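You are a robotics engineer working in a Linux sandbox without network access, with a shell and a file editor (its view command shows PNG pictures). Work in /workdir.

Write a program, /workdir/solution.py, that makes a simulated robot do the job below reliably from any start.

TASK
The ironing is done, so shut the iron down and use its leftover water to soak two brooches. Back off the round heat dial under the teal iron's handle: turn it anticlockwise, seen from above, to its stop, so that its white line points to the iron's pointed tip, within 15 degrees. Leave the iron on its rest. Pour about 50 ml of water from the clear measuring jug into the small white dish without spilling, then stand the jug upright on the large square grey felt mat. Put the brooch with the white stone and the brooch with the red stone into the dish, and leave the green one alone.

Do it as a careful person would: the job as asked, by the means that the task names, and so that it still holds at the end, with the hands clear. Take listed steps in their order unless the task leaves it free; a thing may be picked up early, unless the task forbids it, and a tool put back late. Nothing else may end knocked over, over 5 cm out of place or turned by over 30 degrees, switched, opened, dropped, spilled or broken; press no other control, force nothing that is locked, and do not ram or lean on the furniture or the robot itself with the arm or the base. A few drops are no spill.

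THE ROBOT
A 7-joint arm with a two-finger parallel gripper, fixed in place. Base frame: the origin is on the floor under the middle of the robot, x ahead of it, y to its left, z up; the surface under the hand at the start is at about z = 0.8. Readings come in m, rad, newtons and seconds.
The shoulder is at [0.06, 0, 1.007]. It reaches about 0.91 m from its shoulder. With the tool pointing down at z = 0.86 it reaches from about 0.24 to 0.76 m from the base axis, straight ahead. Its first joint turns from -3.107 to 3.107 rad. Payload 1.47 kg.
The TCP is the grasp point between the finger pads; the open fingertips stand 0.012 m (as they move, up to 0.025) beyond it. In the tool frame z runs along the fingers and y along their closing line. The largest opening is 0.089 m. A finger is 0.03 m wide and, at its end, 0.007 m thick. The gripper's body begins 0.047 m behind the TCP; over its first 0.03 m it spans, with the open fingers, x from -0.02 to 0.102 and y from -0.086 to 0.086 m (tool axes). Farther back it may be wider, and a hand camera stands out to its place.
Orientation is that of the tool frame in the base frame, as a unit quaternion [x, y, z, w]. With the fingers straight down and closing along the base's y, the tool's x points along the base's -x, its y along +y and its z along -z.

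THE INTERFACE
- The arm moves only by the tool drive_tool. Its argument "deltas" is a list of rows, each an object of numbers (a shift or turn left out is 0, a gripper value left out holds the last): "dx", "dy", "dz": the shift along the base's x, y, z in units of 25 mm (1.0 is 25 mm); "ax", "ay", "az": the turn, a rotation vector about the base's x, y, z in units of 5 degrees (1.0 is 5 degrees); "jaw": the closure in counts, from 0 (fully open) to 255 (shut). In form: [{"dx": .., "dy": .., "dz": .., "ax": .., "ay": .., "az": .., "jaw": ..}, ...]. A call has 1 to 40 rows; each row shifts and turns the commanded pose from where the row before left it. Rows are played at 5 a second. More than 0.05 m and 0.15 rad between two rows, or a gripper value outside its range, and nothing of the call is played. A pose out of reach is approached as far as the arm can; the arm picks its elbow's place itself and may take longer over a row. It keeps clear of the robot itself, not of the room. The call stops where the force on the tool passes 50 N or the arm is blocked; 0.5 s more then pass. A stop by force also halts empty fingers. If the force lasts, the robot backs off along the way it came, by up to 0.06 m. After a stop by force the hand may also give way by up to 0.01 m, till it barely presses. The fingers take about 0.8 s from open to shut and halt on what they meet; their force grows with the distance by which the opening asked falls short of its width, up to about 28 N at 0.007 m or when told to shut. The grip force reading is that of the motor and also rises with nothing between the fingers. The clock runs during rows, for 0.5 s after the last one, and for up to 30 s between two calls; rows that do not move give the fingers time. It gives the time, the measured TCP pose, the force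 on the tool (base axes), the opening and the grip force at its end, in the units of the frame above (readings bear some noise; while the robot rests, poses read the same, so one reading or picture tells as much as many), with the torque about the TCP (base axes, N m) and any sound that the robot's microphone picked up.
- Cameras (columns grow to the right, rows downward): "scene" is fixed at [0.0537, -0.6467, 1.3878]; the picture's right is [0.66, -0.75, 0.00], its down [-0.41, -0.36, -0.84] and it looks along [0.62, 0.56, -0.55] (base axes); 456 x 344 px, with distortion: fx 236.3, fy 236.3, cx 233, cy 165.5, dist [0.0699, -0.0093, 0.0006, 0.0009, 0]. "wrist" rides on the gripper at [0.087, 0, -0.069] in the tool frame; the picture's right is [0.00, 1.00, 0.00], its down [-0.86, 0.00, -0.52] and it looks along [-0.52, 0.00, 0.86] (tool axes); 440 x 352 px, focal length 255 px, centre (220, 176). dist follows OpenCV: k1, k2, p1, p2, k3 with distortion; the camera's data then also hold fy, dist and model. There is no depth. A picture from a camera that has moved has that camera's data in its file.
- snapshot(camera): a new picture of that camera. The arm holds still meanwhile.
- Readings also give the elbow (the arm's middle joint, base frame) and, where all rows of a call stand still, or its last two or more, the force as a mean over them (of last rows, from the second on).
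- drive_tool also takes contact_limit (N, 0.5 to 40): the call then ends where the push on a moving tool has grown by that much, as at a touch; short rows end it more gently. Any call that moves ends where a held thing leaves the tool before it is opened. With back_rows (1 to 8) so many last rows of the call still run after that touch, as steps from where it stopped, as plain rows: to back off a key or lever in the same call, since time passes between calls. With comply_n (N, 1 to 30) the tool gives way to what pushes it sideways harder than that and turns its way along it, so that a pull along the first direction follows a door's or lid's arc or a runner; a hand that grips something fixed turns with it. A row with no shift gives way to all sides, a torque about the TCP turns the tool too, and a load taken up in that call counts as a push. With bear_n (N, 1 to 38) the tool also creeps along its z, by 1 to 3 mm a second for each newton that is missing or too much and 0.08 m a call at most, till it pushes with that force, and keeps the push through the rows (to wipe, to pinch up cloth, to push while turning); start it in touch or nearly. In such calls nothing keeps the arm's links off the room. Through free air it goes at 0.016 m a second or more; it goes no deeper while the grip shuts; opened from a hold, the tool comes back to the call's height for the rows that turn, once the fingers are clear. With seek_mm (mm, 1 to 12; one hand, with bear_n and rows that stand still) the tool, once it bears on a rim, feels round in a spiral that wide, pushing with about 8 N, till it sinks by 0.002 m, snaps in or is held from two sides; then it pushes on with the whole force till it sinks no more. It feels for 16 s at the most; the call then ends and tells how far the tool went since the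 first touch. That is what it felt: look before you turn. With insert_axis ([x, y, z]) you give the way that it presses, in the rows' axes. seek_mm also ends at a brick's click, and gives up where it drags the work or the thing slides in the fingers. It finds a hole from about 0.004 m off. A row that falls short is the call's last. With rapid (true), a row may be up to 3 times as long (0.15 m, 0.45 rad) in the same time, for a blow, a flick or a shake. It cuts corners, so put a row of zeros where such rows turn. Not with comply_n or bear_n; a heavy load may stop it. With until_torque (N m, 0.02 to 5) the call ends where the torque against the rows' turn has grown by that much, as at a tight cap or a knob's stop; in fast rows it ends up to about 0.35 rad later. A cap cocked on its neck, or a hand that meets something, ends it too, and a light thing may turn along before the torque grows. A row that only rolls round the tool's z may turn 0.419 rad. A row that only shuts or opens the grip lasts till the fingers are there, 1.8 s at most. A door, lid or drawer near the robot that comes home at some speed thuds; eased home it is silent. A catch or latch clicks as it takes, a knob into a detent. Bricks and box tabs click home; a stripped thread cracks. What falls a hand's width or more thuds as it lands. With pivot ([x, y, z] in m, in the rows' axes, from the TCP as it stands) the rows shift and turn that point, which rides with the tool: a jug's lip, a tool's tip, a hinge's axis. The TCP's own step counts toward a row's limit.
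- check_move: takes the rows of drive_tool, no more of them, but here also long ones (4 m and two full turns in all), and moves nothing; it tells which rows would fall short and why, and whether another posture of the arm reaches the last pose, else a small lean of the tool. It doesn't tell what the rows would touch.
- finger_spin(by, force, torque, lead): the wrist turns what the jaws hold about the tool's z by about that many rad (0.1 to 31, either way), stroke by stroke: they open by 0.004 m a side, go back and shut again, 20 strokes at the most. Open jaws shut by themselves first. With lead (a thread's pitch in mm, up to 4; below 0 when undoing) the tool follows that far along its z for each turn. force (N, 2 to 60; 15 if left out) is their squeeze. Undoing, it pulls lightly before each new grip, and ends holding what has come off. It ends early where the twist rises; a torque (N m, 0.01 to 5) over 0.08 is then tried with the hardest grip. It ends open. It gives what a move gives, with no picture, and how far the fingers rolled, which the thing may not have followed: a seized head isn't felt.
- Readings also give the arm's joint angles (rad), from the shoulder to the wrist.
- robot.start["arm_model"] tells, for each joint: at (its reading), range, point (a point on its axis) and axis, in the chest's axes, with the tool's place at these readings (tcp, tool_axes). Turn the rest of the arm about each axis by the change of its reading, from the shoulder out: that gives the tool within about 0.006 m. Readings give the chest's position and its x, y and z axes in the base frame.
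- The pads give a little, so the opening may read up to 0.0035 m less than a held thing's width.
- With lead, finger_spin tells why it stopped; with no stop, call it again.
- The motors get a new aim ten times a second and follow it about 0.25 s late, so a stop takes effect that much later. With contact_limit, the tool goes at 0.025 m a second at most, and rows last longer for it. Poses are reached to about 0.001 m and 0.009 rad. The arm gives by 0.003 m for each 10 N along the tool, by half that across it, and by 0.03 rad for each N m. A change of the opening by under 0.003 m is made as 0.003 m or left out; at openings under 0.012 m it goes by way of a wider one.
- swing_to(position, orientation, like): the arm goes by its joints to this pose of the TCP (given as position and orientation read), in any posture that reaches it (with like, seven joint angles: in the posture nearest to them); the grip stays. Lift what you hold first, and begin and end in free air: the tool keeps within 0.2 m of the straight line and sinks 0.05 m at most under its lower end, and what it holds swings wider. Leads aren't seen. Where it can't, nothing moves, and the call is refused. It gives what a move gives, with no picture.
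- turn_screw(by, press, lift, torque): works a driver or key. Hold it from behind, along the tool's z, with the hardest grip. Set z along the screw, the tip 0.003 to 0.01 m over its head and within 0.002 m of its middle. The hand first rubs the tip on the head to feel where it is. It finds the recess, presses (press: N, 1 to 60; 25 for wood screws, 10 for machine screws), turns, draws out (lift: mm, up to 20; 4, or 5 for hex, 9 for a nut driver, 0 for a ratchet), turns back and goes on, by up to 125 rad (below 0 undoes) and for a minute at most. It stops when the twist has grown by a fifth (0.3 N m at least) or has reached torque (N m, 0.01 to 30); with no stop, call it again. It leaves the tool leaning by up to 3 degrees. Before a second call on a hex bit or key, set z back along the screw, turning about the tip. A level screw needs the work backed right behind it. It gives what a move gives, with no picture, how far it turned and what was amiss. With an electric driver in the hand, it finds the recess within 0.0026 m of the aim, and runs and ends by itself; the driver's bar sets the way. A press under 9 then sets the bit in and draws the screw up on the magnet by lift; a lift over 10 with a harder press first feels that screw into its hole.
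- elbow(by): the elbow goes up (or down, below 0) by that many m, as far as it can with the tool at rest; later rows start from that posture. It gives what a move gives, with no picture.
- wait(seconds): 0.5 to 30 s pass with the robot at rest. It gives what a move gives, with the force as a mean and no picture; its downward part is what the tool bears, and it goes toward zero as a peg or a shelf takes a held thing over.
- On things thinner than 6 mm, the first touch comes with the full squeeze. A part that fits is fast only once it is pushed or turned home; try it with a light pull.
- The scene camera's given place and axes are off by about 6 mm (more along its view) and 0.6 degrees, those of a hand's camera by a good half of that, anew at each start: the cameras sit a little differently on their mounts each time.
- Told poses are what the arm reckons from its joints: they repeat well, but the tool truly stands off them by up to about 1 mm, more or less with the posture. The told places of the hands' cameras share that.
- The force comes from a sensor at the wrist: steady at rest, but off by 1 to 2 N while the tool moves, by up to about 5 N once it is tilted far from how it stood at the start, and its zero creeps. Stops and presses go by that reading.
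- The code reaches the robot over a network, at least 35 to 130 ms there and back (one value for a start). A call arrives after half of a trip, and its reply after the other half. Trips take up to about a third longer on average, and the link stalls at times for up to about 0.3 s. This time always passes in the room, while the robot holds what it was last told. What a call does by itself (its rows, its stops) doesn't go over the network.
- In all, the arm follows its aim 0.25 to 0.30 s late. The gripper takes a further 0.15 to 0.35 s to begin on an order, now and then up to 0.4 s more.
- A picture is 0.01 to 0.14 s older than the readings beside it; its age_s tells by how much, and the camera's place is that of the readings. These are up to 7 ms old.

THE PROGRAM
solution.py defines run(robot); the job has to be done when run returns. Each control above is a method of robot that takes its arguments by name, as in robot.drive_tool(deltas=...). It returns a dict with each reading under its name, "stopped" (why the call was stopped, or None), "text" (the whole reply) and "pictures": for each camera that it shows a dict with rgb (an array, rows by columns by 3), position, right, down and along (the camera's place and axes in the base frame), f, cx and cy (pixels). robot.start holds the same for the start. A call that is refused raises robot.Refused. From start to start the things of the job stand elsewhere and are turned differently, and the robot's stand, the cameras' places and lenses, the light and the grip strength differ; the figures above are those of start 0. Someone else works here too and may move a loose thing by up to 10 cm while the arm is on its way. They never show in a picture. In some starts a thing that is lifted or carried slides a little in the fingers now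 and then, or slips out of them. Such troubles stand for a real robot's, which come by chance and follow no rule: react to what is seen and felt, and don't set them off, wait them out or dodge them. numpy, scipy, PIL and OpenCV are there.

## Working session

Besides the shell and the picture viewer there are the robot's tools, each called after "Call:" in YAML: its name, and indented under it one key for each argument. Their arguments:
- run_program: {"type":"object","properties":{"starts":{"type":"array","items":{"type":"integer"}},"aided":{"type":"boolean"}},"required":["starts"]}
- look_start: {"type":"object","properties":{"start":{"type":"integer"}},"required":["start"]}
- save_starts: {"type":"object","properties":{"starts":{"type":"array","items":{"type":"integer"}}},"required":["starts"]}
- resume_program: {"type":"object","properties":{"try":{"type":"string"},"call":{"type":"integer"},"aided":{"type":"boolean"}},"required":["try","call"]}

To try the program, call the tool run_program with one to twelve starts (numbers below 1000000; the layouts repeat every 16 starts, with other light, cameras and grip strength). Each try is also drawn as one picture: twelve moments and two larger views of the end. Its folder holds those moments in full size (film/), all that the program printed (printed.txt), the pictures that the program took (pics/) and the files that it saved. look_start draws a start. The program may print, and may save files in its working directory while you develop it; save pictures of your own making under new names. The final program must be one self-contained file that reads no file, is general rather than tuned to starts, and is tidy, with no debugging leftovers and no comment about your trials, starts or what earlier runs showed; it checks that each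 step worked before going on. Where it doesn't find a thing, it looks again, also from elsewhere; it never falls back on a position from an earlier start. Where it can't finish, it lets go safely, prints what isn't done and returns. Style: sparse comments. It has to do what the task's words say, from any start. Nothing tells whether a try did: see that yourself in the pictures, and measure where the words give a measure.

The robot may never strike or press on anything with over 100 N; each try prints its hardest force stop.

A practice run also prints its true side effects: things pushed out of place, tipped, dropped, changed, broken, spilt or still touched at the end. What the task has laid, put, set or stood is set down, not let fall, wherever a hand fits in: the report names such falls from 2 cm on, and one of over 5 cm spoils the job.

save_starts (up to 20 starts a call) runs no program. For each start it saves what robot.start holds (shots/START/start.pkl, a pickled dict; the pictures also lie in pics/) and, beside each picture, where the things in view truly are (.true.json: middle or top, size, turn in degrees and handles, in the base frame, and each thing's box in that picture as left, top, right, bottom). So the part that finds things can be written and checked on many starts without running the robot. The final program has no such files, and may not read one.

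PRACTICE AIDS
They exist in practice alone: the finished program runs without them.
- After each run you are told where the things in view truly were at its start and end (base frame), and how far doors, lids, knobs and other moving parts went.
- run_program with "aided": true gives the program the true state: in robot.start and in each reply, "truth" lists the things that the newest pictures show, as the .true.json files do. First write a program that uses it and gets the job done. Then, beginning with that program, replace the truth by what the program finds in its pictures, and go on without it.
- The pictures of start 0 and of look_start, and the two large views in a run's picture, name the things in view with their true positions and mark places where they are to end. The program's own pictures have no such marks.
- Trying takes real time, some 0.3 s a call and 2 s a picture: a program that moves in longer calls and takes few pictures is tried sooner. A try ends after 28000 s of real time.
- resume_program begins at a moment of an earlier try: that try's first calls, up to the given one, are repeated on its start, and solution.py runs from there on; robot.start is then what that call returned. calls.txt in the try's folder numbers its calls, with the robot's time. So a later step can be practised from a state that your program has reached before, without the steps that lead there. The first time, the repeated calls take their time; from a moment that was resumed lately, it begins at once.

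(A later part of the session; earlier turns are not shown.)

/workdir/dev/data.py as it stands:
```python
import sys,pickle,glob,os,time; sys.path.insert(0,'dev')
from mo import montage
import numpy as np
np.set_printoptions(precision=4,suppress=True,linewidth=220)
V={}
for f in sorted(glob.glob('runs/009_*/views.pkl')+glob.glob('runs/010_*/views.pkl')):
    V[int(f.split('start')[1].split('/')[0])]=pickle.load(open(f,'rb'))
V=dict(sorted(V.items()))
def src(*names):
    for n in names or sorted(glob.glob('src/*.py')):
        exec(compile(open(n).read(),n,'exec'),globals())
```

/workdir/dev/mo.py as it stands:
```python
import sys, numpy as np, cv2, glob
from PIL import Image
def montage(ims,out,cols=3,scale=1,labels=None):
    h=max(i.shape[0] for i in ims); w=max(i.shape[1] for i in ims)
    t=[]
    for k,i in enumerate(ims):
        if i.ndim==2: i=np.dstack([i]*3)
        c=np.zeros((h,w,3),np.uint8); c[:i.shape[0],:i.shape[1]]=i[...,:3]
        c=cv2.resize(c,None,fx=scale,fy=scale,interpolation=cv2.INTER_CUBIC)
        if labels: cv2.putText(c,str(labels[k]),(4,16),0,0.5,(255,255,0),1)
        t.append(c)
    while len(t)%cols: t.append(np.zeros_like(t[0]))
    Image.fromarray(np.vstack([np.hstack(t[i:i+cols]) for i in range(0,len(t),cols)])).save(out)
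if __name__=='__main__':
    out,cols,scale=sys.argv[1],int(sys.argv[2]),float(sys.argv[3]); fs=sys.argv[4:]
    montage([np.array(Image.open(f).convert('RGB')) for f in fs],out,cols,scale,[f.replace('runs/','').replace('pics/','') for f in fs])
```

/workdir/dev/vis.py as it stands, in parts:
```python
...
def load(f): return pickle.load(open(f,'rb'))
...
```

```bash
cd /workdir && sed -n 312,392p src/e_job.py; cat src/c_picture.py
```

```text
    # ------------------------------------------------------------ taking and standing the jug

    def see_jug(self):
        """Find the standing jug from two sides. Returns the millilitres in it."""
        for _ in range(4):
            guess, pictures, finds = self.jug[0], [], []
            for picture in self.pictures(views_of(guess + 0.11 * UP, 0.26)[1:]):
                found = find_jug(picture, around(guess, 0.14), guess[2], 1.0 if guess[2] == TABLE else 0.5)
                if found is not None:
                    pictures.append(picture)
                    finds.append(found)
                    agreeing = [i for i, other in enumerate(finds) if norm(other[0] - found[0]) < 0.006]
                    if len(agreeing) > 1:
                        self.note_jug(*max((finds[i] for i in agreeing), key=lambda f: f[2])[:2])
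                        return jug_water([pictures[i] for i in agreeing], self.jug)
                    if norm(found[0] - guess) > 0.03 and found[2] > 1.0:
                        break
            self.note_jug(*(finds[-1] if finds else self.look_for(find_jug, SURVEY[2:] + SURVEY[:2], "jug"))[:2])
        raise Unfinished("could not find the jug")

    def jug_stands(self, picture, hold):
        """Whether its scale or its rim shows the jug where it is thought to stand."""
        pose, fit = fit_marks(picture, scale_marks(), self.jug, hold[0], STANDING, 1.5)
        if fit > 0.65:
            return alike(pose, self.jug)
        found = find_jug(picture, around(self.jug[0], 0.03), self.jug[0][2], 0.55)
        return found is not None and alike((found[0], rot_z(found[1])), self.jug)

    def sight_places(self, hold):
        """Places below the held jug, in its frame, at which a dish is in full view; nearest to the lip first."""
        view = self.arm.imagine(hold, WALL_GRIP)
        view.hide(JUG_WALL)
        view.hide(JUG_HANDLE)
        span = np.arange(-0.24, 0.25, 0.02)
        places = np.array(list(itertools.product(span, span, (-0.018, -0.04, -0.07, -0.11))))
        places = places[view.seen(circles(places, np.full(len(places), DISH_RADIUS + 0.006), 24)[:, :, 0]).all(1)]
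        return places[np.argsort(norm((places - [LIP[0], 0, 0]) * [1, 1, 1.5]))]

    def pour_places(self, hold):
        """Poses of the upright jug, best first, that show the dish and from which it can be poured into."""
        arm, spouts = self.arm, np.arange(0.0, 360.0, 10.0)
        body = dict(opening=WALL_GRIP, load=in_tool(JUG_POINTS, hold), ignore=("jug", "dish"))
        tilts = np.linspace(0, tilt_that_keeps(self.water - WANTED_ML) + 3, 12)
        gaps, trails = arm.rehearse([[compose(pouring(self.dish, s, t), hold) for t in tilts] for s in spouts], **body)
        good = gaps > 0.008
        ease = ndimage.gaussian_filter1d(good * np.minimum(gaps, 0.02), 2.5, mode="wrap")
        ease *= np.interp(self.dish[0] - LIP[0] * heading(spouts)[:, 0], [0.2, 0.27], [0.7, 1])
        places = self.sight_places(hold)[:60:3]
        for i in [i for i in np.argsort(-ease) if good[i] and len(places)]:
            foot, axes = pouring(self.dish, spouts[i], 0)
            looks = self.dish - places @ axes.T
            paths = [[compose((point, axes), hold) for point in np.linspace(foot, look, 7)] for look in looks]
            clear = (arm.rehearse(paths, trails[i, 0], **body)[0] > 0.012) & (looks[:, 0] > 0.24)
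            if clear.any():
                yield looks[clear.argmax()], axes

    def pinches(self):
        """Holds on the jug that are in reach and let it be poured, each with the posture to start from."""
        options = [(sign * angle, lean, -sign * facing) for angle in (150, 140, 130, 120, 105, 90, 75)
                   for sign in (1, -1) for lean in (0, 10, -10, 20, -20, 30, -30, 40, -40) for facing in (1, -1)]
        options.sort(key=lambda o: abs(abs(o[0]) - 140) / 30 + abs(o[1]) / 20 + 0.9 * (o[0] * o[2] > 0)
                     + 0.2 * (o[0] < 0))
        holds = [pinch(*option) for option in options]
        grasps = [compose(self.jug, hold) for hold in holds]
        paths = [[backed(g, 0.08), backed(g, 0.04), g, shifted(g, 0.03 * UP), shifted(g, 0.055 * UP)] for g in grasps]
        gaps, trails = self.arm.rehearse(paths, opening=0.03, ignore=("jug body",))
        for i in np.flatnonzero(gaps > 0.005):
            if next(self.pour_places(holds[i]), None) is not None:
                yield holds[i], trails[i, 0]

    def take_jug(self):
        arm, doubts = self.arm, 0
        for _ in range(8):
            self.water = self.see_jug()
            arm.grip(0.03)
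            choices = itertools.islice(self.pinches(), doubts // 2 * 3, None)
            hold = next((h for h, q in choices if arm.travel(backed(compose(self.jug, h), 0.08), q)), None)
            if hold is None:
                raise Unfinished("the jug is out of reach")
            if not self.jug_stands(arm.look(), hold):


# ---------------------------------------------------------------- pictures

CHANNELS = {"grey": (1 / 3, 1 / 3, 1 / 3), "teal": (-1, 0.5, 0.5), "gold": (0.5, 0.5, -1)}


def sample(image, uv):
    """Bilinear samples of an image at pixel places of any shape; zero outside it."""
    flat = np.clip(uv, -9, 9999).astype(np.float32).reshape(-1, 2)
    padded = np.pad(flat, ((0, 1024 - len(flat) % 1024), (0, 0))).reshape(-1, 1024, 2)
    values = cv2.remap(image, padded, None, cv2.INTER_LINEAR)
    return values.reshape(-1, *image.shape[2:])[:len(flat)].reshape(uv.shape[:-1] + image.shape[2:])


def smooth(image, sigma):
    return cv2.GaussianBlur(image, (0, 0), sigma)


def disc(radius, inner=0.0):
    """Averaging kernel over a disc or ring, radii in pixels."""
    span = np.arange(-int(radius) - 1, int(radius) + 2)
    r = np.hypot(span, span[:, None])
    kernel = np.clip(radius + 0.5 - r, 0, 1) * (np.clip(r + 0.5 - inner, 0, 1) if inner else 1)
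    return (kernel / kernel.sum()).astype(np.float32)


def strokes(points):
    """The short segments between consecutive points of a line."""
    return np.stack([points[..., :-1, :], points[..., 1:, :]], -2)


def circles(centres, radii, count=72):
    return strokes(centres[..., None, :] + np.asarray(radii)[..., None, None]
                   * heading(np.linspace(0, 360, count + 1)))


def climb(score, x, spread, rounds=14, count=120):
    """Cross-entropy search for the parameters with the best score; score takes a stack of them."""
    random, x, cover = np.random.default_rng(1), np.array(x, float), np.diag(np.square(spread))
    for _ in range(rounds):
        trials = x + random.normal(size=(count, len(x))) @ np.linalg.cholesky(cover).T
        trials[0] = x
        elite = trials[np.argsort(-score(trials))[:count // 8]]
        cover = 0.3 * cover + 0.7 * (elite - x).T @ (elite - x) / len(elite)
        x = elite.mean(0)
    return x, float(score(x[None])[0])


class Picture:
    """A wrist picture. mount corrects the camera's told place: a shift and a turn in its own axes."""

    def __init__(self, data, mount, opening=FULL_OPENING):
        self.data, self.layers = data, {}
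        self.rgb = np.asarray(data["rgb"], np.float32)
        self.f, self.centre = data["f"], np.array([data["cx"], data["cy"]]) - 0.5
        told = np.stack([data["right"], data["down"], data["along"]], 1)
        self.position = np.asarray(data["position"]) + told @ mount[:3]
        self.axes = told @ turn(mount[3:])
        self.tool = told @ CAMERA_AXES.T
        self.tcp = np.asarray(data["position"]) - self.tool @ CAMERA_AT
        self.free = np.zeros(self.rgb.shape[:2], np.float32)
        self.free[3:-3, 3:-3] = 1
        tip = fingertip(opening)
        for side in (-1, 1):
            self.hide(self.tcp + np.array([(x, side * (opening / 2 + y), tip + z) for x in (-0.017, 0.018) for y, z in
                                           ((-0.002, 0.002), (0.01, 0.002), (-0.003, -0.07), (0.036, -0.06))]) @ self.tool.T)

    def hide(self, points):
        cv2.fillConvexPoly(self.free, cv2.convexHull(self.project(points).astype(np.int32)), 0)

    def project(self, points):
        local = (points - self.position) @ self.axes
        return self.centre + self.f * local[..., :2] / np.maximum(local[..., 2:], 0.005)

    def ground(self, uv, z):
        rays = np.concatenate([(uv - self.centre) / self.f, np.ones_like(uv[..., :1])], -1) @ self.axes.T
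        return self.position + rays * (z - self.position[2]) / np.minimum(rays[..., 2:], -0.05)

    def seen(self, points):
        return sample(self.free, self.project(points)) > 0.5

    def colours(self, points):
        return sample(self.rgb, self.project(points))

    def plan(self, centre, half, pixel):
        """The level plane round centre as seen from above: its points, colours and what is in view."""
        span = np.arange(-half, half + pixel / 2, pixel)
        points = centre + np.stack(np.broadcast_arrays(span[:, None], span, 0.0), -1)
        uv = self.project(points)
        return points, sample(self.rgb, uv), sample(self.free, uv) > 0.5

    def layer(self, channel, kind, blur):
        """First or second derivatives of a channel, in units of their usual size."""
        if (channel, kind, blur) not in self.layers:
            image = self.rgb @ np.float32(CHANNELS[channel])
            light = self.rgb.mean(2) + 10
            if channel == "grey":
                light = smooth(light, 6)
            else:
                image, light = image / light, 1
            down, right = np.gradient(smooth(image, blur))
            parts = [right, down] if kind == "step" else [*np.gradient(right)[::-1], np.gradient(down)[0]]
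            parts = np.dstack([part / light for part in parts])
            self.layers[channel, kind, blur] = parts / (np.median(norm(parts)) + 1e-6) * self.free[..., None]
        return self.layers[channel, kind, blur]

    def redness(self, blur):
        """How much redder each pixel is than its surroundings."""
        red = self.rgb @ np.float32([1, -0.6, -0.4]) / (smooth(self.rgb.mean(2), 2) + 15)
        red = smooth(red, blur) - smooth(red, 2.5 * blur + 1)
        return np.arcsinh(red / (4 * np.median(np.abs(red)) + 1e-9)) * self.free

    def contrast(self, segments, blur, kind="step", channel="grey"):
        """How much the channel rises to each segment's left (step), or peaks on it (ridge)."""
        uv = self.project(segments)
        along = uv[..., 1, :] - uv[..., 0, :]
        along /= norm(along)[..., None] + 1e-9
        x, y = along[..., 1], -along[..., 0]
        d = sample(self.layer(channel, kind, blur), (uv[..., 0, :] + uv[..., 1, :]) / 2)
        if kind == "step":
            return np.arcsinh((d[..., 0] * x + d[..., 1] * y) / 3)
        return np.arcsinh(-(d[..., 0] * x * x + 2 * d[..., 1] * x * y + d[..., 2] * y * y) / 3)

    def search(self, outline, z, stride, region, count=4, **how):
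        """The places at height z, within the region, where an outline fits best."""
        rows, columns = self.free.shape
        places = self.ground(np.mgrid[:columns:stride, :rows:stride].T.astype(float), z)
        inside = region(places)
        scores = np.full(inside.shape, -9.0)
        parts = np.array_split(places[inside], 1 + inside.sum() // 3000)
        scores[inside] = np.concatenate([self.contrast(p[:, None, None] + outline, **how).mean(1) for p in parts])
        peaks = inside & (scores == ndimage.maximum_filter(scores, 7))
        return places[peaks][np.argsort(-scores[peaks])[:count]]

    def settle(self, outline, place, **how):
        """Slide an outline to where it fits best near the place. Returns that place and the fit."""
        def score(xy):
            return self.contrast(np.c_[xy, 0 * xy[:, 0] + place[2]][:, None, None] + outline, **how).mean(1)
        xy, fit = climb(score, place[:2], [1.5 * norm(place - self.position) / self.f] * 2, 8, 48)
        return at_height(xy, place[2]), fit


def calibrate(pictures):
    """The camera's mount, from where the outlines of the open fingers lie in its pictures."""
    inner, outer, x, tip = 0.0455, 0.0534, 0.015, 0.012
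    sides = [((x, outer, tip - 0.011), (x, outer, tip)), ((x, outer, tip), (x, inner + 0.002, tip)),
             ((x - 0.003, inner, tip - 0.0004), (0.003 - x, inner, tip - 0.0004)),
             ((-x, inner, tip - 0.003), (-x, inner, tip - 0.034))]
    edge = np.vstack([strokes(np.linspace(a, b, 17)) for a, b in sides])
    outline = np.vstack([edge[:, ::-1], edge * [1, -1, 1]])
    nominal = dict(pictures[0].data, position=CAMERA_AT, **dict(zip(("right", "down", "along"), CAMERA_AXES.T)))
    views = [Picture(dict(nominal, rgb=p.rgb), np.zeros(6)) for p in pictures]
    for view in views:
        view.free[:] = 1
    spread = np.array([0.003] * 3 + [0.004] * 3)

    def score(mounts, blur):
        local = (outline - CAMERA_AT) @ CAMERA_AXES - mounts[:, None, None, :3]
        moved = local @ turn(mounts[:, 3:])[:, None] @ CAMERA_AXES.T + CAMERA_AT
        fit = np.mean([view.contrast(moved, blur).mean(-1) for view in views], 0)
        return fit - 0.004 * np.square(mounts / spread).sum(1)

    mount = climb(lambda m: score(m, 3.0), np.zeros(6), spread, 10, 240)[0]
    return climb(lambda m: score(m, 1.0), mount, spread / 3, 20)
```

```bash
cd /workdir && cat src/d_things.py; cat dev/dry.py; cat dev/wrap.py; cat mk.sh
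```

```text
# ---------------------------------------------------------------- finding the things

DISH_RADIUS, DISH_TOP = 0.055, TABLE + 0.024
DISH_FLAT, DISH_FLOOR, DISH_SLOPE = 0.0297, TABLE + 0.0064, 0.77
BROOCH_RADIUS = 0.016
DIAL_RADIUS, DIAL_TOP, IRON_DECK = 0.02, TABLE + 0.089, TABLE + 0.081
ORIGIN = np.zeros(3)


def on_table(places):
    return (places[..., 0] > 0.2) & (norm(places - at_height(SHOULDER, TABLE)) < 0.9)


def around(centre, radius):
    return lambda places: on_table(places) & (norm((places - centre)[..., :2]) < radius)


def ring_colours(picture, centre, radii):
    points = circles(centre, np.asarray(radii), 36)[..., 0, :].reshape(-1, 3)
    return picture.colours(points)[picture.seen(points)]


def find_dish(picture, region=on_table):
    """The middle of the dish's rim and how well it fits, or None."""
    found = []
    for place in picture.search(circles(ORIGIN, DISH_RADIUS, 32), DISH_TOP, 3, region, blur=2.0):
        place, fit = picture.settle(circles(ORIGIN, DISH_RADIUS), place, blur=1.2)
        inside, outside = ring_colours(picture, place, [0.05, 0.052]), ring_colours(picture, place, [0.06, 0.064])
        if fit > 1.2 and len(inside) > 36 and len(outside) > 18:
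            colour = np.median(inside, 0)
            if colour.mean() > 1.1 * np.median(outside) and np.ptp(colour) < 0.3 * colour.max():
                found.append((place, fit))
    return max(found, key=lambda f: f[1], default=None)


def stone_colour(picture, place):
    stone = ring_colours(picture, place + 0.005 * UP, [0.002, 0.004, 0.005])
    pearls = ring_colours(picture, place + 0.002 * UP, [0.011, 0.013])
    ground = ring_colours(picture, place, [0.022, 0.026])
    if len(stone) < 90 or len(pearls) < 50 or len(ground) < 30:
        return None
    ground = np.median(ground, 0) + 8
    tint = np.log((np.median(stone, 0) + 8) / ground)
    if np.percentile(pearls.mean(1) + 8, 85) < 1.05 * ground.mean() or np.ptp(ground) > 0.3 * ground.max():
        return None
    if tint[0] - tint[1] > 0.35 and tint[2] > tint[1] - 0.15:
        return "red"
    if tint[1] - tint[0] > 0.25:
        return "green"
    return "white" if tint.min() > 0.05 and np.ptp(tint) < 0.25 else None


def find_brooches(picture, region=on_table, ground=MAT_TOP, least=1.0):
    """The gilt discs in view, best first, as (stone's colour or None, place on the ground, fit)."""
    found, outline = [], circles(ORIGIN, BROOCH_RADIUS, 40)
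    for place in picture.search(outline[::2], ground + 0.003, 2, region, 8, blur=1.8, channel="gold"):
        place, fit = picture.settle(outline, place, blur=1.2, channel="gold")
        sectors = picture.contrast(place + outline, 1.2, channel="gold").reshape(8, -1).mean(1)
        if fit > least and np.sort(sectors)[1] > 0.3 * fit:
            found.append((stone_colour(picture, place), at_height(place, ground), fit))
    found.sort(key=lambda f: -f[2])
    return [f for i, f in enumerate(found) if all(norm(f[1] - better[1]) > 0.018 for better in found[:i])]


def teal_mask(picture):
    rgb = smooth(picture.rgb, 1.0) + 8
    rgb /= np.median(rgb / rgb.mean(2, keepdims=True), (0, 1))
    red, green, blue = np.log(rgb).transpose(2, 0, 1)
    return (np.minimum(green, blue) - red > 0.14) & (np.abs(green - blue) < 0.2) & (picture.free > 0)


def find_iron(picture):
    """The place of the iron's tip, the heading from its heel to its tip and how central it is, or None."""
    teal = cv2.morphologyEx(teal_mask(picture).astype(np.uint8), cv2.MORPH_OPEN, np.ones((2, 2)))
    labels, count = ndimage.label(cv2.morphologyEx(teal, cv2.MORPH_CLOSE, np.ones((21, 21))))
    if not count:
        return None
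    body = (labels == 1 + np.bincount(labels.ravel())[1:].argmax()) & (teal > 0)
    hull = cv2.convexHull(np.argwhere(body)[:, ::-1].astype(np.int32))
    uv = np.argwhere(cv2.fillConvexPoly(np.zeros_like(teal), hull, 1))[:, ::-1].astype(float)
    points = picture.ground(uv, TABLE + 0.035)
    middle = points.mean(0)
    axis = np.linalg.svd(points - middle, full_matrices=False)[2][0]
    along = (points - middle) @ axis
    if np.mean(along ** 3) < 0:
        axis, along = -axis, -along
    if not 0.25 < np.ptp(along) < 0.35:
        return None
    tip = picture.ground(uv[along > along.max() - 0.006].mean(0), TABLE + 0.018)
    return tip, bearing(axis), picture.f / (picture.f + norm(uv.mean(0) - picture.centre))


def find_dial(picture, near):
    """The middle of the dial's top and the heading of its white line (None if unseen), or None."""
    outline = circles(ORIGIN, DIAL_RADIUS, 48)
    facing = outline.mean(1) @ (picture.position - near) > 0
    outline = np.where(facing[:, None, None], outline + (IRON_DECK - DIAL_TOP) * UP, outline * 0.97)
    places = picture.search(outline, DIAL_TOP, 3, around(near, 0.13), blur=2.0, channel="teal")
    fits = [picture.settle(outline, place, blur=1.2, channel="teal") for place in places]
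    place, fit = max(fits, key=lambda f: f[1], default=(None, 0))
    if fit < 1.3:
        return None
    headings = np.arange(0.0, 360.0)
    red = picture.colours(place + 0.002 * UP + np.linspace(0.009, 0.016, 8)[:, None, None] * heading(headings))[..., 0]
    line_like = ndimage.gaussian_filter1d(np.percentile(red, 30, axis=0), 2, mode="wrap")
    clear = line_like.max() > 1.5 * np.median(line_like) + 8
    return place, headings[line_like.argmax()] if clear else None


def find_mat(picture):
    """The middle of the mat's top, its heading and the fit, or None."""
    side = strokes(np.linspace([MAT_HALF, -MAT_HALF, 0], [MAT_HALF, MAT_HALF, 0], 41))
    square = np.vstack([side @ rot_z(a).T for a in (0, 90, 180, 270)])

    def score(x, blur):
        return picture.contrast(placed(square, x, MAT_TOP), blur).mean(1)

    grey = smooth(picture.rgb.mean(2), 1.5)
    rough = smooth(np.hypot(*np.gradient(grey)) / (grey + 10), 2.5)
    plain = (rough < np.percentile(rough, 45)) & (grey > np.median(grey)) & (picture.free > 0)
    labels, count = ndimage.label(plain)
    if not count:
        return None
    uv = np.argwhere(labels == 1 + np.bincount(labels.ravel())[1:].argmax()).mean(0)[::-1]
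    guess = np.r_[picture.ground(uv, MAT_TOP)[:2], 0]
    fits = []
    for yaw in (-30, 0, 30):
        x = climb(lambda x: score(x, 5.0), guess + [0, 0, yaw], [0.08, 0.08, 10], 10, 500)[0]
        fits.append(climb(lambda x: score(x, 1.5), x, [0.006, 0.006, 1], 8))
    x, fit = max(fits, key=lambda f: f[1])
    return (at_height(x, MAT_TOP), x[2], fit) if fit > 0.85 else None


JUG_HEIGHT, JUG_FLOOR, JUG_RADIUS, JUG_GRAMS = 0.146, 0.006, 0.0589, 180
LIP, SPILL_RADIUS = np.array([0.0707, 0.0, JUG_HEIGHT]), 0.066


def rim_radius(degrees):
    return JUG_RADIUS + (LIP[0] - JUG_RADIUS) * np.exp(-np.square(wrap(degrees) / 16.8))


def jug_outline():
    """The rim and the top of the handle in the jug's frame: x to the spout, z up from its foot."""
    angles = np.r_[-40:40:2.0, 40:321:4.0]
    rim = strokes(rim_radius(angles)[:, None] * heading(angles) + JUG_HEIGHT * UP)
    bars = [strokes(np.linspace([-0.062, y, 0.138], [-0.086, y, 0.138], 7)) for y in (-0.008, 0.008)]
    return np.vstack([rim] + bars)


def placed(outline, x, z):
    """Copies of an outline for a stack of (x, y, heading)."""
    turns = turn(np.radians(x[:, 2:3]) * UP)
    return outline @ np.swapaxes(turns, 1, 2)[:, None] + np.c_[x[:, :2], 0 * x[:, 0] + z][:, None, None]


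def find_jug(picture, region=on_table, z=TABLE, least=1.0):
    """The middle of the standing jug's foot, the heading of its spout and the fit, or None."""
    outline, fits = jug_outline(), []

    def score(x):
        return picture.contrast(placed(outline, x, z), 1.0, "ridge").mean(1)

    for place in picture.search(circles(ORIGIN, JUG_RADIUS, 48), z + JUG_HEIGHT, 1, region, blur=1.2, kind="ridge"):
        place = picture.settle(circles(ORIGIN, JUG_RADIUS), place, blur=1.0, kind="ridge")[0]
        turns = np.array([[*place[:2], a] for a in range(0, 360, 2)])
        fits.append(climb(score, turns[score(turns).argmax()], [0.001, 0.001, 2], 8, 64))
    x, fit = max(fits, key=lambda f: f[1], default=(None, 0))
    return (at_height(x, z), x[2], fit) if fit > least else None


def inner_radius(height):
    return 0.0485 + 0.068 * (height - JUG_FLOOR)


def on_wall(angles, heights):
    angles, heights = (grid.ravel() for grid in np.meshgrid(angles, heights))
    return (inner_radius(heights) + 0.003)[:, None] * heading(angles) + heights[:, None] * UP


def scale_marks():
    """The jug's red ticks and figures from 375 ml up, as points in its frame with weights."""
    parts = []
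    for count, z in enumerate((0.0548, 0.0694, 0.0835, 0.097, 0.1102, 0.1229), 3):
        parts.append(on_wall(np.arange(69.5, 80 if count % 2 else 88), [z]))
        if count % 2 == 0:
            parts.append(on_wall(np.arange(89.5, 113 if count == 8 else 103, 1.5), [z - 0.0013, z + 0.0013]))
    return np.vstack(parts), np.ones(sum(map(len, parts)))


def learn_marks(picture, jug):
    """The pattern that the scale makes in this picture, as points in the jug's frame with weights."""
    points = on_wall(np.arange(63, 119, 0.25), np.arange(0.015, 0.132, 0.00025))
    uv = picture.project(jug[0] + points @ jug[1].T)
    single = np.unique(np.round(uv) @ [1, 4096], return_index=True)[1]
    weights = sample(picture.redness(0.9), uv[single])
    strong = np.argsort(-np.maximum(weights, -0.8 * weights))[:1200]
    return points[single[strong]], weights[strong]


# How far the jug may be off its expected pose: roll, sag and twist at the pinch and spin about
# its axis in degrees; shift outwards and upwards in millimetres.
STANDING = np.array([0.03, 0.03, 3.0, 3.0, 3.0, 0.5])
HELD = np.array([3.0, 1.0, 2.0, 3.0, 1.5, 8.0])


def fit_marks(picture, marks, jug, pinched, play, blur):
    """The pose near the expected one at which the jug's marks fit the picture best, and the fit."""
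    (points, weights), frame = marks, rot_z(bearing(pinched))
    layers = {b: picture.redness(b) for b in (2.0, blur)}

    def changes(x):
        tilts = turn(np.radians(x[:, :3]) @ frame.T)
        shifts = 1e-3 * (x[:, 4:5] * frame[:, 0] + x[:, 5:6] * UP)
        return pinched - tilts @ pinched + shifts, tilts @ turn(np.radians(x[:, 3:4]) * UP)

    def pixels(x, chosen):
        shifts, turns = changes(x)
        return picture.project(jug[0] + (points[chosen] @ np.swapaxes(turns, 1, 2) + shifts[:, None]) @ jug[1].T)

    def score(x, chosen, b):
        fit = sample(layers[b], pixels(x, chosen)) @ weights[chosen] / np.abs(weights[chosen]).sum()
        return fit - 0.003 * np.square(x / play).sum(1)

    few = np.flatnonzero(weights > 0)[:600:1 + len(weights) // 500]
    trials = np.vstack([np.zeros(6), np.random.default_rng(1).normal(size=(4000, 6)) * play])
    x = max((climb(lambda x: score(x, few, 2.0), trial, np.minimum(play, 1.5), 8, 100)
             for trial in trials[np.argsort(-score(trials, few, 2.0))[:4]]), key=lambda f: f[1])[0]
    in_view = sample(smooth(picture.free, 2), pixels(x[None], slice(None))[0]) > 0.97
    if in_view.mean() < 0.3:
        return jug, 0.0
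    x, fit = max((climb(lambda x: score(x, in_view, blur), start, np.minimum(play, 0.7), 24, 80)
                  for start in (x, np.zeros(6))), key=lambda f: f[1])
    before, after = pixels(np.array([0 * x, x]), in_view)
    if norm(after - before).mean() < 1.0:
        x = x / 2  # a change of under a pixel is partly grain
    return compose(jug, tuple(part[0] for part in changes(x[None]))), fit


def jug_water(pictures, jug):
    """Millilitres in the upright jug, from the height of the water's tinted edge."""
    levels = np.arange(0.015, 0.12, 0.0002)
    rings = circles(jug[0] + levels[:, None] * jug[1][:, 2], inner_radius(levels) + 0.0005, 120)
    level = levels[sum(p.contrast(rings, 1.2, channel="teal").mean(1) for p in pictures).argmax()]
    a, b = inner_radius(JUG_FLOOR), inner_radius(level)
    return 1e6 * np.pi * (level - JUG_FLOOR) * (a * a + a * b + b * b) / 3


def tilt_that_keeps(volume):
    """The tilt at which the jug holds just so many millilitres."""
    tilts, z = np.arange(89.0, 5.0, -0.5), np.arange(JUG_FLOOR, JUG_HEIGHT, 0.001) + 0.0005
    r = inner_radius(z)
    dry = np.clip((SPILL_RADIUS - (JUG_HEIGHT - z) / np.tan(np.radians(tilts))[:, None]) / r, -1, 1)
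    held = 1e3 * np.sum(r * r * (np.arccos(dry) - dry * np.sqrt(1 - dry * dry)), 1)
    return float(np.interp(volume, held, tilts))


def dish_depth(radius):
    return DISH_SLOPE * np.maximum(radius - DISH_FLAT, 0)


def dish_water(picture, dish):
    """Millilitres in the dish, from the size of the water's tinted disc."""
    radii = np.arange(0.02, 0.0525, 0.0001)
    rings = circles(at_height(dish, DISH_FLOOR) + dish_depth(radii)[:, None] * UP, radii, 120)
    seen = picture.seen(rings[:, :, 0])
    fit = picture.contrast(rings, 1.0, channel="teal").sum(1) / np.maximum(seen.sum(1), 30)
    r = radii[fit.argmax()]
    if fit.max() < 0.9:
        return 0.0
    return 1e6 * np.pi * dish_depth(r) * (r * r + r * DISH_FLAT + DISH_FLAT ** 2) / 3


def find_bottle(picture):
    """The foot of the blue spray bottle, or None."""
    red, green, blue = np.log(smooth(picture.rgb, 1.0) + 8).transpose(2, 0, 1)
    labels, count = ndimage.label((blue - np.maximum(red, green) > 0.35) & (picture.free > 0))
    sizes = np.bincount(labels.ravel())[1:]
    if not count or sizes.max() < 60:
        return None
    points = picture.ground(np.argwhere(labels == 1 + sizes.argmax())[:, ::-1].astype(float), TABLE)
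    outwards = (points - picture.position) * [1, 1, 0]
    nearest = norm(outwards).argmin()
    return points[nearest] + 0.025 * outwards[nearest] / norm(outwards[nearest])
# kinematic dry run with stubbed vision
exec(open('dev/data.py').read()); src()
import json,traceback
class Refused(Exception): pass
class Dry:
    Refused=Refused
    def __init__(s,n,ml=330,events=()):
        s.start=pickle.load(open(f'shots/{n}/start.pkl','rb')); s.k=Kinematics(s.start); s.q=np.array(s.start['joint angles'])
        s.pose=s.k.forward(s.q[None]); s.pose=(s.pose[0][0],s.pose[1][0]); s.w=.0888; s.calls=0; s.rows=0; s.events=list(events)
        T=[t for c in('wrist','scene') for t in json.load(open(f'shots/{n}/pics/000_{c}.true.json'))['things']]
        T={**{t['name']:t for t in T},**(V[n]['truth'] if n in V else {})}
        j=T['measuring jug']; s.jug=(at_height(np.array(j['centre'])-0.0148*heading(j['yaw']),.8),rot_z(j['yaw']+180))
        s.dish=at_height(T['trinket dish']['centre'],DISH_TOP); s.dial=at_height(T['iron heat dial']['centre'],DIAL_TOP); s.mat=at_height(T['pressing mat']['top'],MAT_TOP)
        s.b={c:s.mat+o for c,o in (('white',[-.03,.2,0]),('red',[-.2,.22,0]),('green',[.03,-.06,0]))}
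        s.ml,s.inDish,s.mark,s.held=ml,0,10.,None; s.maxh=0
    def reply(s,stopped=None):
        s.calls+=1; w=(s.ml+180)*.00981 if s.held=='jug' and s.jug[0][2]>s.ground(s.jug[0])+.0005 else 0
        return {'position':s.pose[0],'orientation':Rotation.from_matrix(s.pose[1]).as_quat(),'joint angles':s.q,'grip_width':s.w,'stopped':stopped,'mean force':[0,0,-w]}
    def ground(s,p): return MAT_TOP if np.abs(p-s.mat)[:2].max()<MAT_HALF else TABLE
    def check_move(s,deltas): return {'text':''}
    def wait(s,seconds): return s.reply()
    def swing_to(s,position,orientation,like):
        assert s.held is None; s.q=np.array(like); s.pose=(np.array(position),Rotation.from_quat(orientation).as_matrix()); return s.reply()
    def snapshot(s,camera):
        d=dict(s.start['pictures']['wrist'],position=s.pose[0]+s.pose[1]@CAMERA_AT); d.update(zip(('right','down','along'),(s.pose[1]@CAMERA_AXES).T)); return {'pictures':{'wrist':d}}
    def drive_tool(s,deltas,contact_limit=None,until_torque=None):
        assert 1<=len(deltas)<=40
        for r in deltas:
            s.rows+=1; d=np.array([r['dx'],r['dy'],r['dz']])*.025; a=np.radians(np.array([r['ax'],r['ay'],r['az']])*5)
            assert norm(d)<=.05 and norm(a)<=.15,(norm(d),norm(a))
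            s.pose=(s.pose[0]+d,turn(a)@s.pose[1]); q,miss=s.k.converge(s.q[None],s.pose[0],s.pose[1],5); s.q=q[0]
            if miss[0]>2e-3: print('   MISS',miss,s.pose[0])
            tip=s.pose[0]+s.pose[1][:,2]*fingertip(s.w)
            if 'jaw' in r:
                w=FULL_OPENING*(1-r['jaw']/255)
                if s.held and w>s.w+.002: s.held=None
                if s.held is None:
                    s.w=w
                    if norm(tip-s.dial)<.015 and w<.04: s.held,s.w='dial',.0396
                    l=(s.pose[0]-s.jug[0])
                    if w<.005 and abs(norm(l[:2])-.058)<.012 and l[2]<.16 and l[2]>.1: s.held,s.w,s.rel='jug',.006,compose(inverse(s.pose),s.jug)
                    for c,p in s.b.items():
                        if w<.03 and norm(tip-p)<.012: s.held,s.w,s.rel=c,.031,compose(inverse(s.pose),(p,np.eye(3)))
            if s.held=='dial':
                s.mark+=np.degrees(a[2])
                if s.mark>180: s.mark=180; return s.reply('torque')
            elif s.held=='jug':
                s.jug=compose(s.pose,s.rel); t=tilt_of(s.jug)
                if t<3: s.maxh=max(s.maxh,s.jug[0][2]-TABLE)
                while tilt_that_keeps(s.ml)<t: s.ml-=1; s.inDish+=1
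                if t<3 and s.jug[0][2]<=s.ground(s.jug[0]) and d[2]<0 and contact_limit: return s.reply('touch')
            elif s.held: s.b[s.held]=compose(s.pose,s.rel)[0]; s.maxh=max(s.maxh,s.b[s.held][2]-TABLE)
            elif contact_limit and d[2]<0:
                low=min((s.pose[0]+s.pose[1]@[x,0,fingertip(s.w)])[2] for x in(-.015,.015))
                if low<(IRON_DECK if norm((tip-s.dial)[:2])<.04 else s.ground(tip)): return s.reply('touch')
            if s.events and s.held==s.events[0][0]:
                s.events[0][1]-=1
                if s.events[0][1]<0 and (s.held!='jug' or tilt_of(s.jug)<3):
                    e=s.events.pop(0); print('   event',e)
                    if e[2]=='slide': s.rel=compose(s.rel,(-0.012*UP,np.eye(3))); continue
                    if s.held=='jug': s.jug=(at_height(s.jug[0],s.ground(s.jug[0])),s.jug[1])
                    else: s.b[s.held]=at_height(s.b[s.held],s.ground(s.b[s.held]))
                    s.held,s.w=None,0; return s.reply('left')
        return s.reply()
def vis(p,x): return bool(p.seen(np.array([x]))[0])
calibrate=lambda p:(np.zeros(6),2)
find_dish=lambda p,region=on_table:(R.dish,2) if vis(p,R.dish) and region(R.dish) else None
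find_mat=lambda p:(R.mat,0,2)
find_iron=lambda p:(at_height(R.dial-[.149,0,0],.818),180,1)
find_bottle=lambda p:at_height(R.dial+[.155,.22,0],.8)
find_dial=lambda p,near:(R.dial,R.mark)
find_jug=lambda p,region=on_table,z=TABLE,least=1:(R.jug[0],yaw_of(R.jug),2) if vis(p,R.jug[0]+.14*UP) and region(R.jug[0]) else None
find_brooches=lambda p,region=on_table,ground=MAT_TOP,least=1:[(c,at_height(x,ground),2) for c,x in R.b.items() if vis(p,x) and region(x)]
jug_water=lambda p,j:R.ml
dish_water=lambda p,d:R.inDish
learn_marks=lambda p,j:scale_marks()
def fit_marks(p,m,j,*a): return R.jug,2*float(p.seen(R.jug[0]+m[0]@R.jug[1].T).mean())
_l=Job.lift_jug
def l2(self,p):
    r=_l(self,p); h=self.hold
    if r: print('   hold',round(bearing(h[0])),'lean',round(np.degrees(np.arccos(-h[1][2,2]))),'cam az',round(bearing(h[0]+h[1]@CAMERA_AT)),'marks seen',round(fit_marks(p,self.marks,0)[1]/2,2))
    return r
Job.lift_jug=l2
_t=Job.tip
def t2(self,t):
    if not self.tipped: print('   spout',round(yaw_of(self.held_pose())),'look',self.held_pose()[0],'foot',pouring(self.dish,yaw_of(self.held_pose()),0)[0])
    return _t(self,t)
Job.tip=t2
if __name__=='__main__':
  ev=eval(sys.argv[2]) if len(sys.argv)>2 else []
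  for n in eval(sys.argv[1]):
    R=Dry(n,events=[list(e) for e in ev]); t=time.time(); print('start',n)
    try: run(R)
    except Exception: traceback.print_exc()
    print('   mark',R.mark,'dish',R.inDish,'jug',R.jug[0]-R.mat,'b',[round(float(norm((x-R.dish)[:2])),3) for x in R.b.values()],'maxh',round(R.maxh,3),'calls',R.calls,'rows',R.rows,f'{time.time()-t:.0f}s')


# ---- development logging
import time as _time, pickle as _pickle, traceback as _tb
np.set_printoptions(precision=4, suppress=True, linewidth=200)
_log = open("log.txt", "w")
_state = dict(depth=0, t=0.0, n=0, truth=None, looks=[], job=None)


def _short(v):
    if isinstance(v, Picture):
        return f"<pic {v.data.get('n')}>"
    if isinstance(v, np.ndarray):
        if v.shape == (3, 3):
            return f"R(x>{bearing(v[:, 0]):.0f},z{np.round(v[:, 2], 2)})"
        return str(v) if v.size < 10 else f"arr{v.shape}"
    if isinstance(v, (list, tuple)):
        if len(v) > 6:
            return f"[{len(v)}: ..{_short(v[-1])}]"
        return "(" + ", ".join(_short(x) for x in v) + ")"
    if isinstance(v, (float, np.floating)):
        return f"{v:.4g}"
    if callable(v):
        return "fn"
    return str(v)[:200]


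def _say(*a):
    print(f"{_state['n']:3d} {_state['t']:5.0f} " + " " * _state["depth"] + " ".join(x if isinstance(x, str) else _short(x) for x in a), file=_log, flush=True)


def _trace(owner, name, enter=False, args=True):
    f = owner[name] if isinstance(owner, dict) else getattr(owner, name)

    def g(*a, **k):
        shown = a if isinstance(owner, dict) else a[1:]
        if enter:
            _say(">", name, *shown)
        _state["depth"] += enter
        t = _time.process_time()
        try:
            r = f(*a, **k)
        finally:
            _state["depth"] -= enter
        _say("<" if enter else "-", name, *(shown if args and not enter else ()), "=", r, f"[{_time.process_time() - t:.1f}s]")
        return r
    if isinstance(owner, dict):
        owner[name] = g
    else:
        setattr(owner, name, g)


class _Spy:
    def __init__(self, robot):
        self._r, self.start, self.Refused = robot, robot.start, robot.Refused
        self.aided = "truth" in robot.start

    def __getattr__(self, name):
        def call(**k):
            _state["n"] += 1
            try:
                r = getattr(self._r, name)(**k)
            except self.Refused as e:
                _state.setdefault("replies", []).append((name, k, None))
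                _say("REFUSED", name, str(e)[:200])
                raise
            _state["t"] = r.get("time", _state["t"])
            _state.setdefault("replies", []).append((name, k, r))
            if name == "snapshot":
                for c, d in r["pictures"].items():
                    d["n"] = _state["n"]
                job = _state["job"]
                _state["looks"].append(dict(n=_state["n"], pics=r["pictures"], truth=r.get("truth"), mount=job.arm.mount, opening=job.arm.opening,
                                            pose=job.arm.pose, aim=job.arm.aim, hold=job.hold, dish=job.dish, jug=job.jug))
                if r.get("truth"):
                    items = [f"{t['name'].split()[-1]} {np.array(t.get('centre', t.get('top')))}" + "".join(f" {x}={t[x]}" for x in ('yaw', 'tilt', 'now') if x in t)
                             for t in r["truth"] if t["name"] in ("measuring jug", "trinket dish", "hijab brooch", "iron heat dial")]
                    new = [i for i in items if i not in _state.setdefault("told", set())]
                    _state["told"].update(new)
                    if new:
                        _say("  TRUTH:", "; ".join(new))
            elif name == "check_move":
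                if "would fall short" in r["text"]:
                    _say("  check:", r["text"][:300].replace("\n", " "))
            elif name != "swing_to" or r["stopped"]:
                _say(f"  {name}", len(k.get("deltas", ())), np.array(r["position"]), "F", np.round(r.get("mean force", r["wrist_force"]), 2), "T", np.round(r["torque"], 3),
                     f"w={r['grip_width']} {r['grip_force']}", str(r["stopped"] or "")[:70], str(r.get("heard") or ""))
            return r
        return call


for _n in "find_dish find_brooches find_iron find_dial find_mat find_jug jug_water dish_water calibrate".split():
    _trace(globals(), _n)
for _n in [n for n in vars(Job) if n in """survey see_dial turn_dial wind_dial see_jug take_jug lift_jug face_dish pour park_jug stand_jug take_brooch lay_in_dish soak retire
        reach_over tip let_go seek_brooch dish_shows fill_dish""".split()]:
    _trace(Job, _n, True)
for _n in "way_to jug_stands read_poured".split():
    _trace(Job, _n)
_fit_marks, _read = fit_marks, Job.read_poured


def _read2(self, *a):
    r = _read(self, *a)
    _state.setdefault("poured", []).append(round(float(r)))
    return r


Job.read_poured = _read2


def fit_marks(picture, marks, jug, pinched, play, blur):
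    pose, fit = _fit_marks(picture, marks, jug, pinched, play, blur)
    d = compose(inverse(jug), pose)
    _say("- marks", picture, f"fit {fit:.2f} tilt {tilt_of(pose):.2f} at pinch {np.round((d[0] + d[1] @ pinched - pinched) * 1e3, 1)} turn",
         np.round(np.degrees(turn_between(np.eye(3), d[1])), 2), f"pinch {bearing(pinched):.0f} z {pinched[2]:.4f}")
    return pose, fit


_trace(Arm, "travel")
_init, _run = Job.__init__, run


def _new_init(self, robot):
    _init(self, robot)
    _state["job"] = self


Job.__init__ = _new_init


def run(robot):
    try:
        _run(_Spy(robot))
    except Exception:
        _say(_tb.format_exc())
        print(_tb.format_exc()[-600:])
    finally:
        _pickle.dump(_state["looks"], open("looks.pkl", "wb"))
        _pickle.dump((robot.start, _state.get("replies")), open("replies.pkl", "wb"))
        print("calls", _state["n"], "time", _state["t"], "poured", _state.get("poured"))
#!/bin/sh
cd /workdir; cat src/a_base.py src/b_arm.py src/c_picture.py src/d_things.py src/e_job.py "$@" > solution.py; python3 -m py_compile solution.py
```

```bash
cd /workdir && cat dev/data.py; python3 - <<'E'
import pickle,numpy as np
s=pickle.load(open('shots/3/start.pkl','rb'))
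print(np.array(s['arm_model']['range']))
E
python3 dev/dry.py "[3,7]" | cut -c1-150 | awk '!/MISS/ || (++c%6==1)'
```

```text
import sys,pickle,glob,os,time; sys.path.insert(0,'dev')
from mo import montage
import numpy as np
np.set_printoptions(precision=4,suppress=True,linewidth=220)
V={}
for f in sorted(glob.glob('runs/009_*/views.pkl')+glob.glob('runs/010_*/views.pkl')):
    V[int(f.split('start')[1].split('/')[0])]=pickle.load(open(f,'rb'))
V=dict(sorted(V.items()))
def src(*names):
    for n in names or sorted(glob.glob('src/*.py')):
        exec(compile(open(n).read(),n,'exec'),globals())
[[-3.05433  3.05433]
 [-2.02458  2.05949]
 [-3.05433  3.05433]
 [-0.05236  3.15905]
 [-3.05433  3.05433]
 [-1.65806  3.10669]
 [-3.05433  3.05433]]
start 3
   hold -140 lean 3 cam az -85 marks seen 0.46
   spout 70 look [0.2492 0.0885 0.842 ] foot [ 0.2742 -0.0767  0.842 ]
   MISS [0.0031] [ 0.282  -0.0131  0.8594]
   MISS [0.0165] [ 0.282  -0.0131  0.8479]
   MISS [0.027] [ 0.282  -0.0131  0.8382]
   mark 180 dish 52 jug [-0.15   -0.09   -0.0002] b [0.015, 0.015, 0.496] maxh 0.045 calls 112 rows 853 2s
start 7
   hold -140 lean 3 cam az -85 marks seen 0.46
   spout 80 look [0.2419 0.2538 0.894 ] foot [0.2454 0.0433 0.842 ]
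   MISS [0.0177] [0.2439 0.1017 0.8632]
   MISS [0.0323] [0.2439 0.1017 0.8517]
   MISS [0.0459] [0.2439 0.1017 0.8402]
   MISS [0.028] [0.2439 0.1017 0.8544]
   mark 180 dish 52 jug [-0.15   -0.09   -0.0002] b [0.015, 0.015, 0.572] maxh 0.094 calls 113 rows 899 3s
```

```bash
cd /workdir && sed -i "s/print('   MISS',miss,s.pose\[0\])/print('   MISS',miss,s.pose[0],s.q,s.pose[1][:,2])/" dev/dry.py; python3 dev/dry.py "[3,7]" | cut -c1-200
```

```text
start 3
   hold -140 lean 3 cam az -85 marks seen 0.46
   spout 70 look [0.2492 0.0885 0.842 ] foot [ 0.2742 -0.0767  0.842 ]
   MISS [0.0031] [ 0.282  -0.0131  0.8594] [-0.0448 -0.8053 -0.0175  3.0091 -0.0157  0.9331  0.0115] [ 0. -0. -1.]
   MISS [0.0054] [ 0.282  -0.0131  0.8575] [-0.0448 -0.8001 -0.0177  3.0091 -0.0158  0.9243  0.0116] [ 0. -0. -1.]
   MISS [0.0077] [ 0.282  -0.0131  0.8556] [-0.0448 -0.7948 -0.0178  3.0091 -0.016   0.9155  0.0116] [ 0. -0. -1.]
   MISS [0.0099] [ 0.282  -0.0131  0.8536] [-0.0448 -0.7895 -0.018   3.0091 -0.0162  0.9066  0.0117] [ 0. -0. -1.]
   MISS [0.0121] [ 0.282  -0.0131  0.8517] [-0.0447 -0.784  -0.0181  3.0091 -0.0163  0.8977  0.0117] [ 0. -0. -1.]
   MISS [0.0143] [ 0.282  -0.0131  0.8498] [-0.0447 -0.7785 -0.0183  3.0091 -0.0165  0.8887  0.0118] [ 0. -0. -1.]
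   MISS [0.0165] [ 0.282  -0.0131  0.8479] [-0.0446 -0.7729 -0.0185  3.0091 -0.0168  0.8797  0.0119] [ 0. -0. -1.]
   MISS [0.0187] [ 0.282  -0.0131  0.8459] [-0.0446 -0.7671 -0.0188  3.0091 -0.017   0.8706  0.012 ] [ 0. -0. -1.]
   MISS [0.0208] [ 0.282  -0.0131  0.844 ] [-0.0445 -0.7612 -0.019   3.0091 -0.0172  0.8614  0.0121] [ 0. -0. -1.]
   MISS [0.0229] [ 0.282  -0.0131  0.8421] [-0.0444 -0.7553 -0.0193  3.0091 -0.0175  0.8522  0.0122] [ 0. -0. -1.]
   MISS [0.025] [ 0.282  -0.0131  0.8402] [-0.0443 -0.7492 -0.0196  3.0091 -0.0178  0.843   0.0123] [ 0. -0. -1.]
   MISS [0.027] [ 0.282  -0.0131  0.8382] [-0.0442 -0.743  -0.0199  3.0091 -0.0181  0.8336  0.0125] [ 0. -0. -1.]
   MISS [0.027] [ 0.282  -0.0131  0.8382] [-0.044  -0.743  -0.0201  3.0091 -0.0183  0.8336  0.0126] [ 0. -0. -1.]
   MISS [0.027] [ 0.282  -0.0131  0.8382] [-0.0438 -0.743  -0.0203  3.0091 -0.0185  0.8336  0.0128] [ 0. -0. -1.]
   MISS [0.0248] [ 0.282  -0.0131  0.8403] [-0.0436 -0.7498 -0.0204  3.0091 -0.0186  0.8438  0.0129] [ 0. -0. -1.]
   MISS [0.0186] [ 0.282  -0.0131  0.846 ] [-0.0433 -0.7674 -0.0203  3.0091 -0.0184  0.8711  0.013 ] [ 0. -0. -1.]
   MISS [0.009] [ 0.282  -0.0131  0.8544] [-0.0431 -0.7918 -0.02    3.0091 -0.018   0.9104  0.013 ] [ 0. -0. -1.]
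   mark 180 dish 52 jug [-0.15   -0.09   -0.0002] b [0.015, 0.015, 0.496] maxh 0.045 calls 112 rows 853 3s
start 7
   hold -140 lean 3 cam az -85 marks seen 0.46
   spout 80 look [0.2419 0.2538 0.894 ] foot [0.2454 0.0433 0.842 ]
   MISS [0.0094] [0.2473 0.1036 0.8647] [ 0.3746 -0.8771  0.1549  3.0091  0.142   0.9934 -0.1092] [ 0.  0. -1.]
   MISS [0.0177] [0.2439 0.1017 0.8632] [ 0.3764 -0.8998  0.1548  3.0091  0.1438  1.0027 -0.1099] [ 0.  0. -1.]
   MISS [0.0202] [0.2439 0.1017 0.8613] [ 0.3759 -0.8956  0.157   3.0091  0.146   0.9946 -0.1108] [ 0.  0. -1.]
   MISS [0.0227] [0.2439 0.1017 0.8594] [ 0.3752 -0.8913  0.1593  3.0091  0.1485  0.9865 -0.1118] [ 0.  0. -1.]
   MISS [0.0251] [0.2439 0.1017 0.8575] [ 0.3744 -0.8869  0.1618  3.0091  0.1511  0.9783 -0.113 ] [ 0.  0. -1.]
   MISS [0.0275] [0.2439 0.1017 0.8556] [ 0.3735 -0.8825  0.1645  3.0091  0.1539  0.9701 -0.1143] [ 0.  0. -1.]
   MISS [0.0299] [0.2439 0.1017 0.8536] [ 0.3724 -0.878   0.1674  3.0091  0.1569  0.9619 -0.1157] [ 0.  0. -1.]
   MISS [0.0323] [0.2439 0.1017 0.8517] [ 0.3711 -0.8735  0.1705  3.0091  0.1602  0.9536 -0.1173] [ 0.  0. -1.]
   MISS [0.0346] [0.2439 0.1017 0.8498] [ 0.3698 -0.8688  0.1739  3.0091  0.1637  0.9454 -0.119 ] [ 0.  0. -1.]
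   MISS [0.0369] [0.2439 0.1017 0.8479] [ 0.3682 -0.8641  0.1775  3.0091  0.1674  0.937  -0.1209] [ 0.  0. -1.]
   MISS [0.0392] [0.2439 0.1017 0.8459] [ 0.3666 -0.8593  0.1814  3.0091  0.1714  0.9287 -0.1229] [ 0.  0. -1.]
   MISS [0.0415] [0.2439 0.1017 0.844 ] [ 0.3647 -0.8543  0.1855  3.0091  0.1757  0.9203 -0.1251] [ 0.  0. -1.]
   MISS [0.0437] [0.2439 0.1017 0.8421] [ 0.3627 -0.8493  0.1899  3.0091  0.1802  0.9118 -0.1274] [ 0.  0. -1.]
   MISS [0.0459] [0.2439 0.1017 0.8402] [ 0.3606 -0.8442  0.1945  3.0091  0.185   0.9033 -0.1299] [ 0.  0. -1.]
   MISS [0.0481] [0.2439 0.1017 0.8382] [ 0.3582 -0.839   0.1995  3.0091  0.1902  0.8948 -0.1326] [ 0.  0. -1.]
   MISS [0.048] [0.2439 0.1017 0.8382] [ 0.3552 -0.8394  0.2036  3.0091  0.194   0.8953 -0.1353] [ 0.  0. -1.]
   MISS [0.0479] [0.2439 0.1017 0.8382] [ 0.3521 -0.8398  0.2078  3.0091  0.198   0.8957 -0.1381] [ 0.  0. -1.]
   MISS [0.0454] [0.2439 0.1017 0.8403] [ 0.3484 -0.8462  0.2106  3.0091  0.2003  0.9059 -0.1407] [ 0.  0. -1.]
   MISS [0.0385] [0.2439 0.1017 0.846 ] [ 0.3437 -0.8623  0.2109  3.0091  0.1993  0.9324 -0.143 ] [ 0.  0. -1.]
   MISS [0.028] [0.2439 0.1017 0.8544] [ 0.3386 -0.8841  0.2088  3.0091  0.1955  0.9701 -0.1447] [ 0.  0. -1.]
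   MISS [0.015] [0.2439 0.1017 0.8646] [ 0.3338 -0.908   0.2044  3.0091  0.1896  1.0144 -0.1457] [ 0.  0. -1.]
   mark 180 dish 52 jug [-0.15   -0.09   -0.0002] b [0.015, 0.015, 0.572] maxh 0.094 calls 113 rows 899 3s
```

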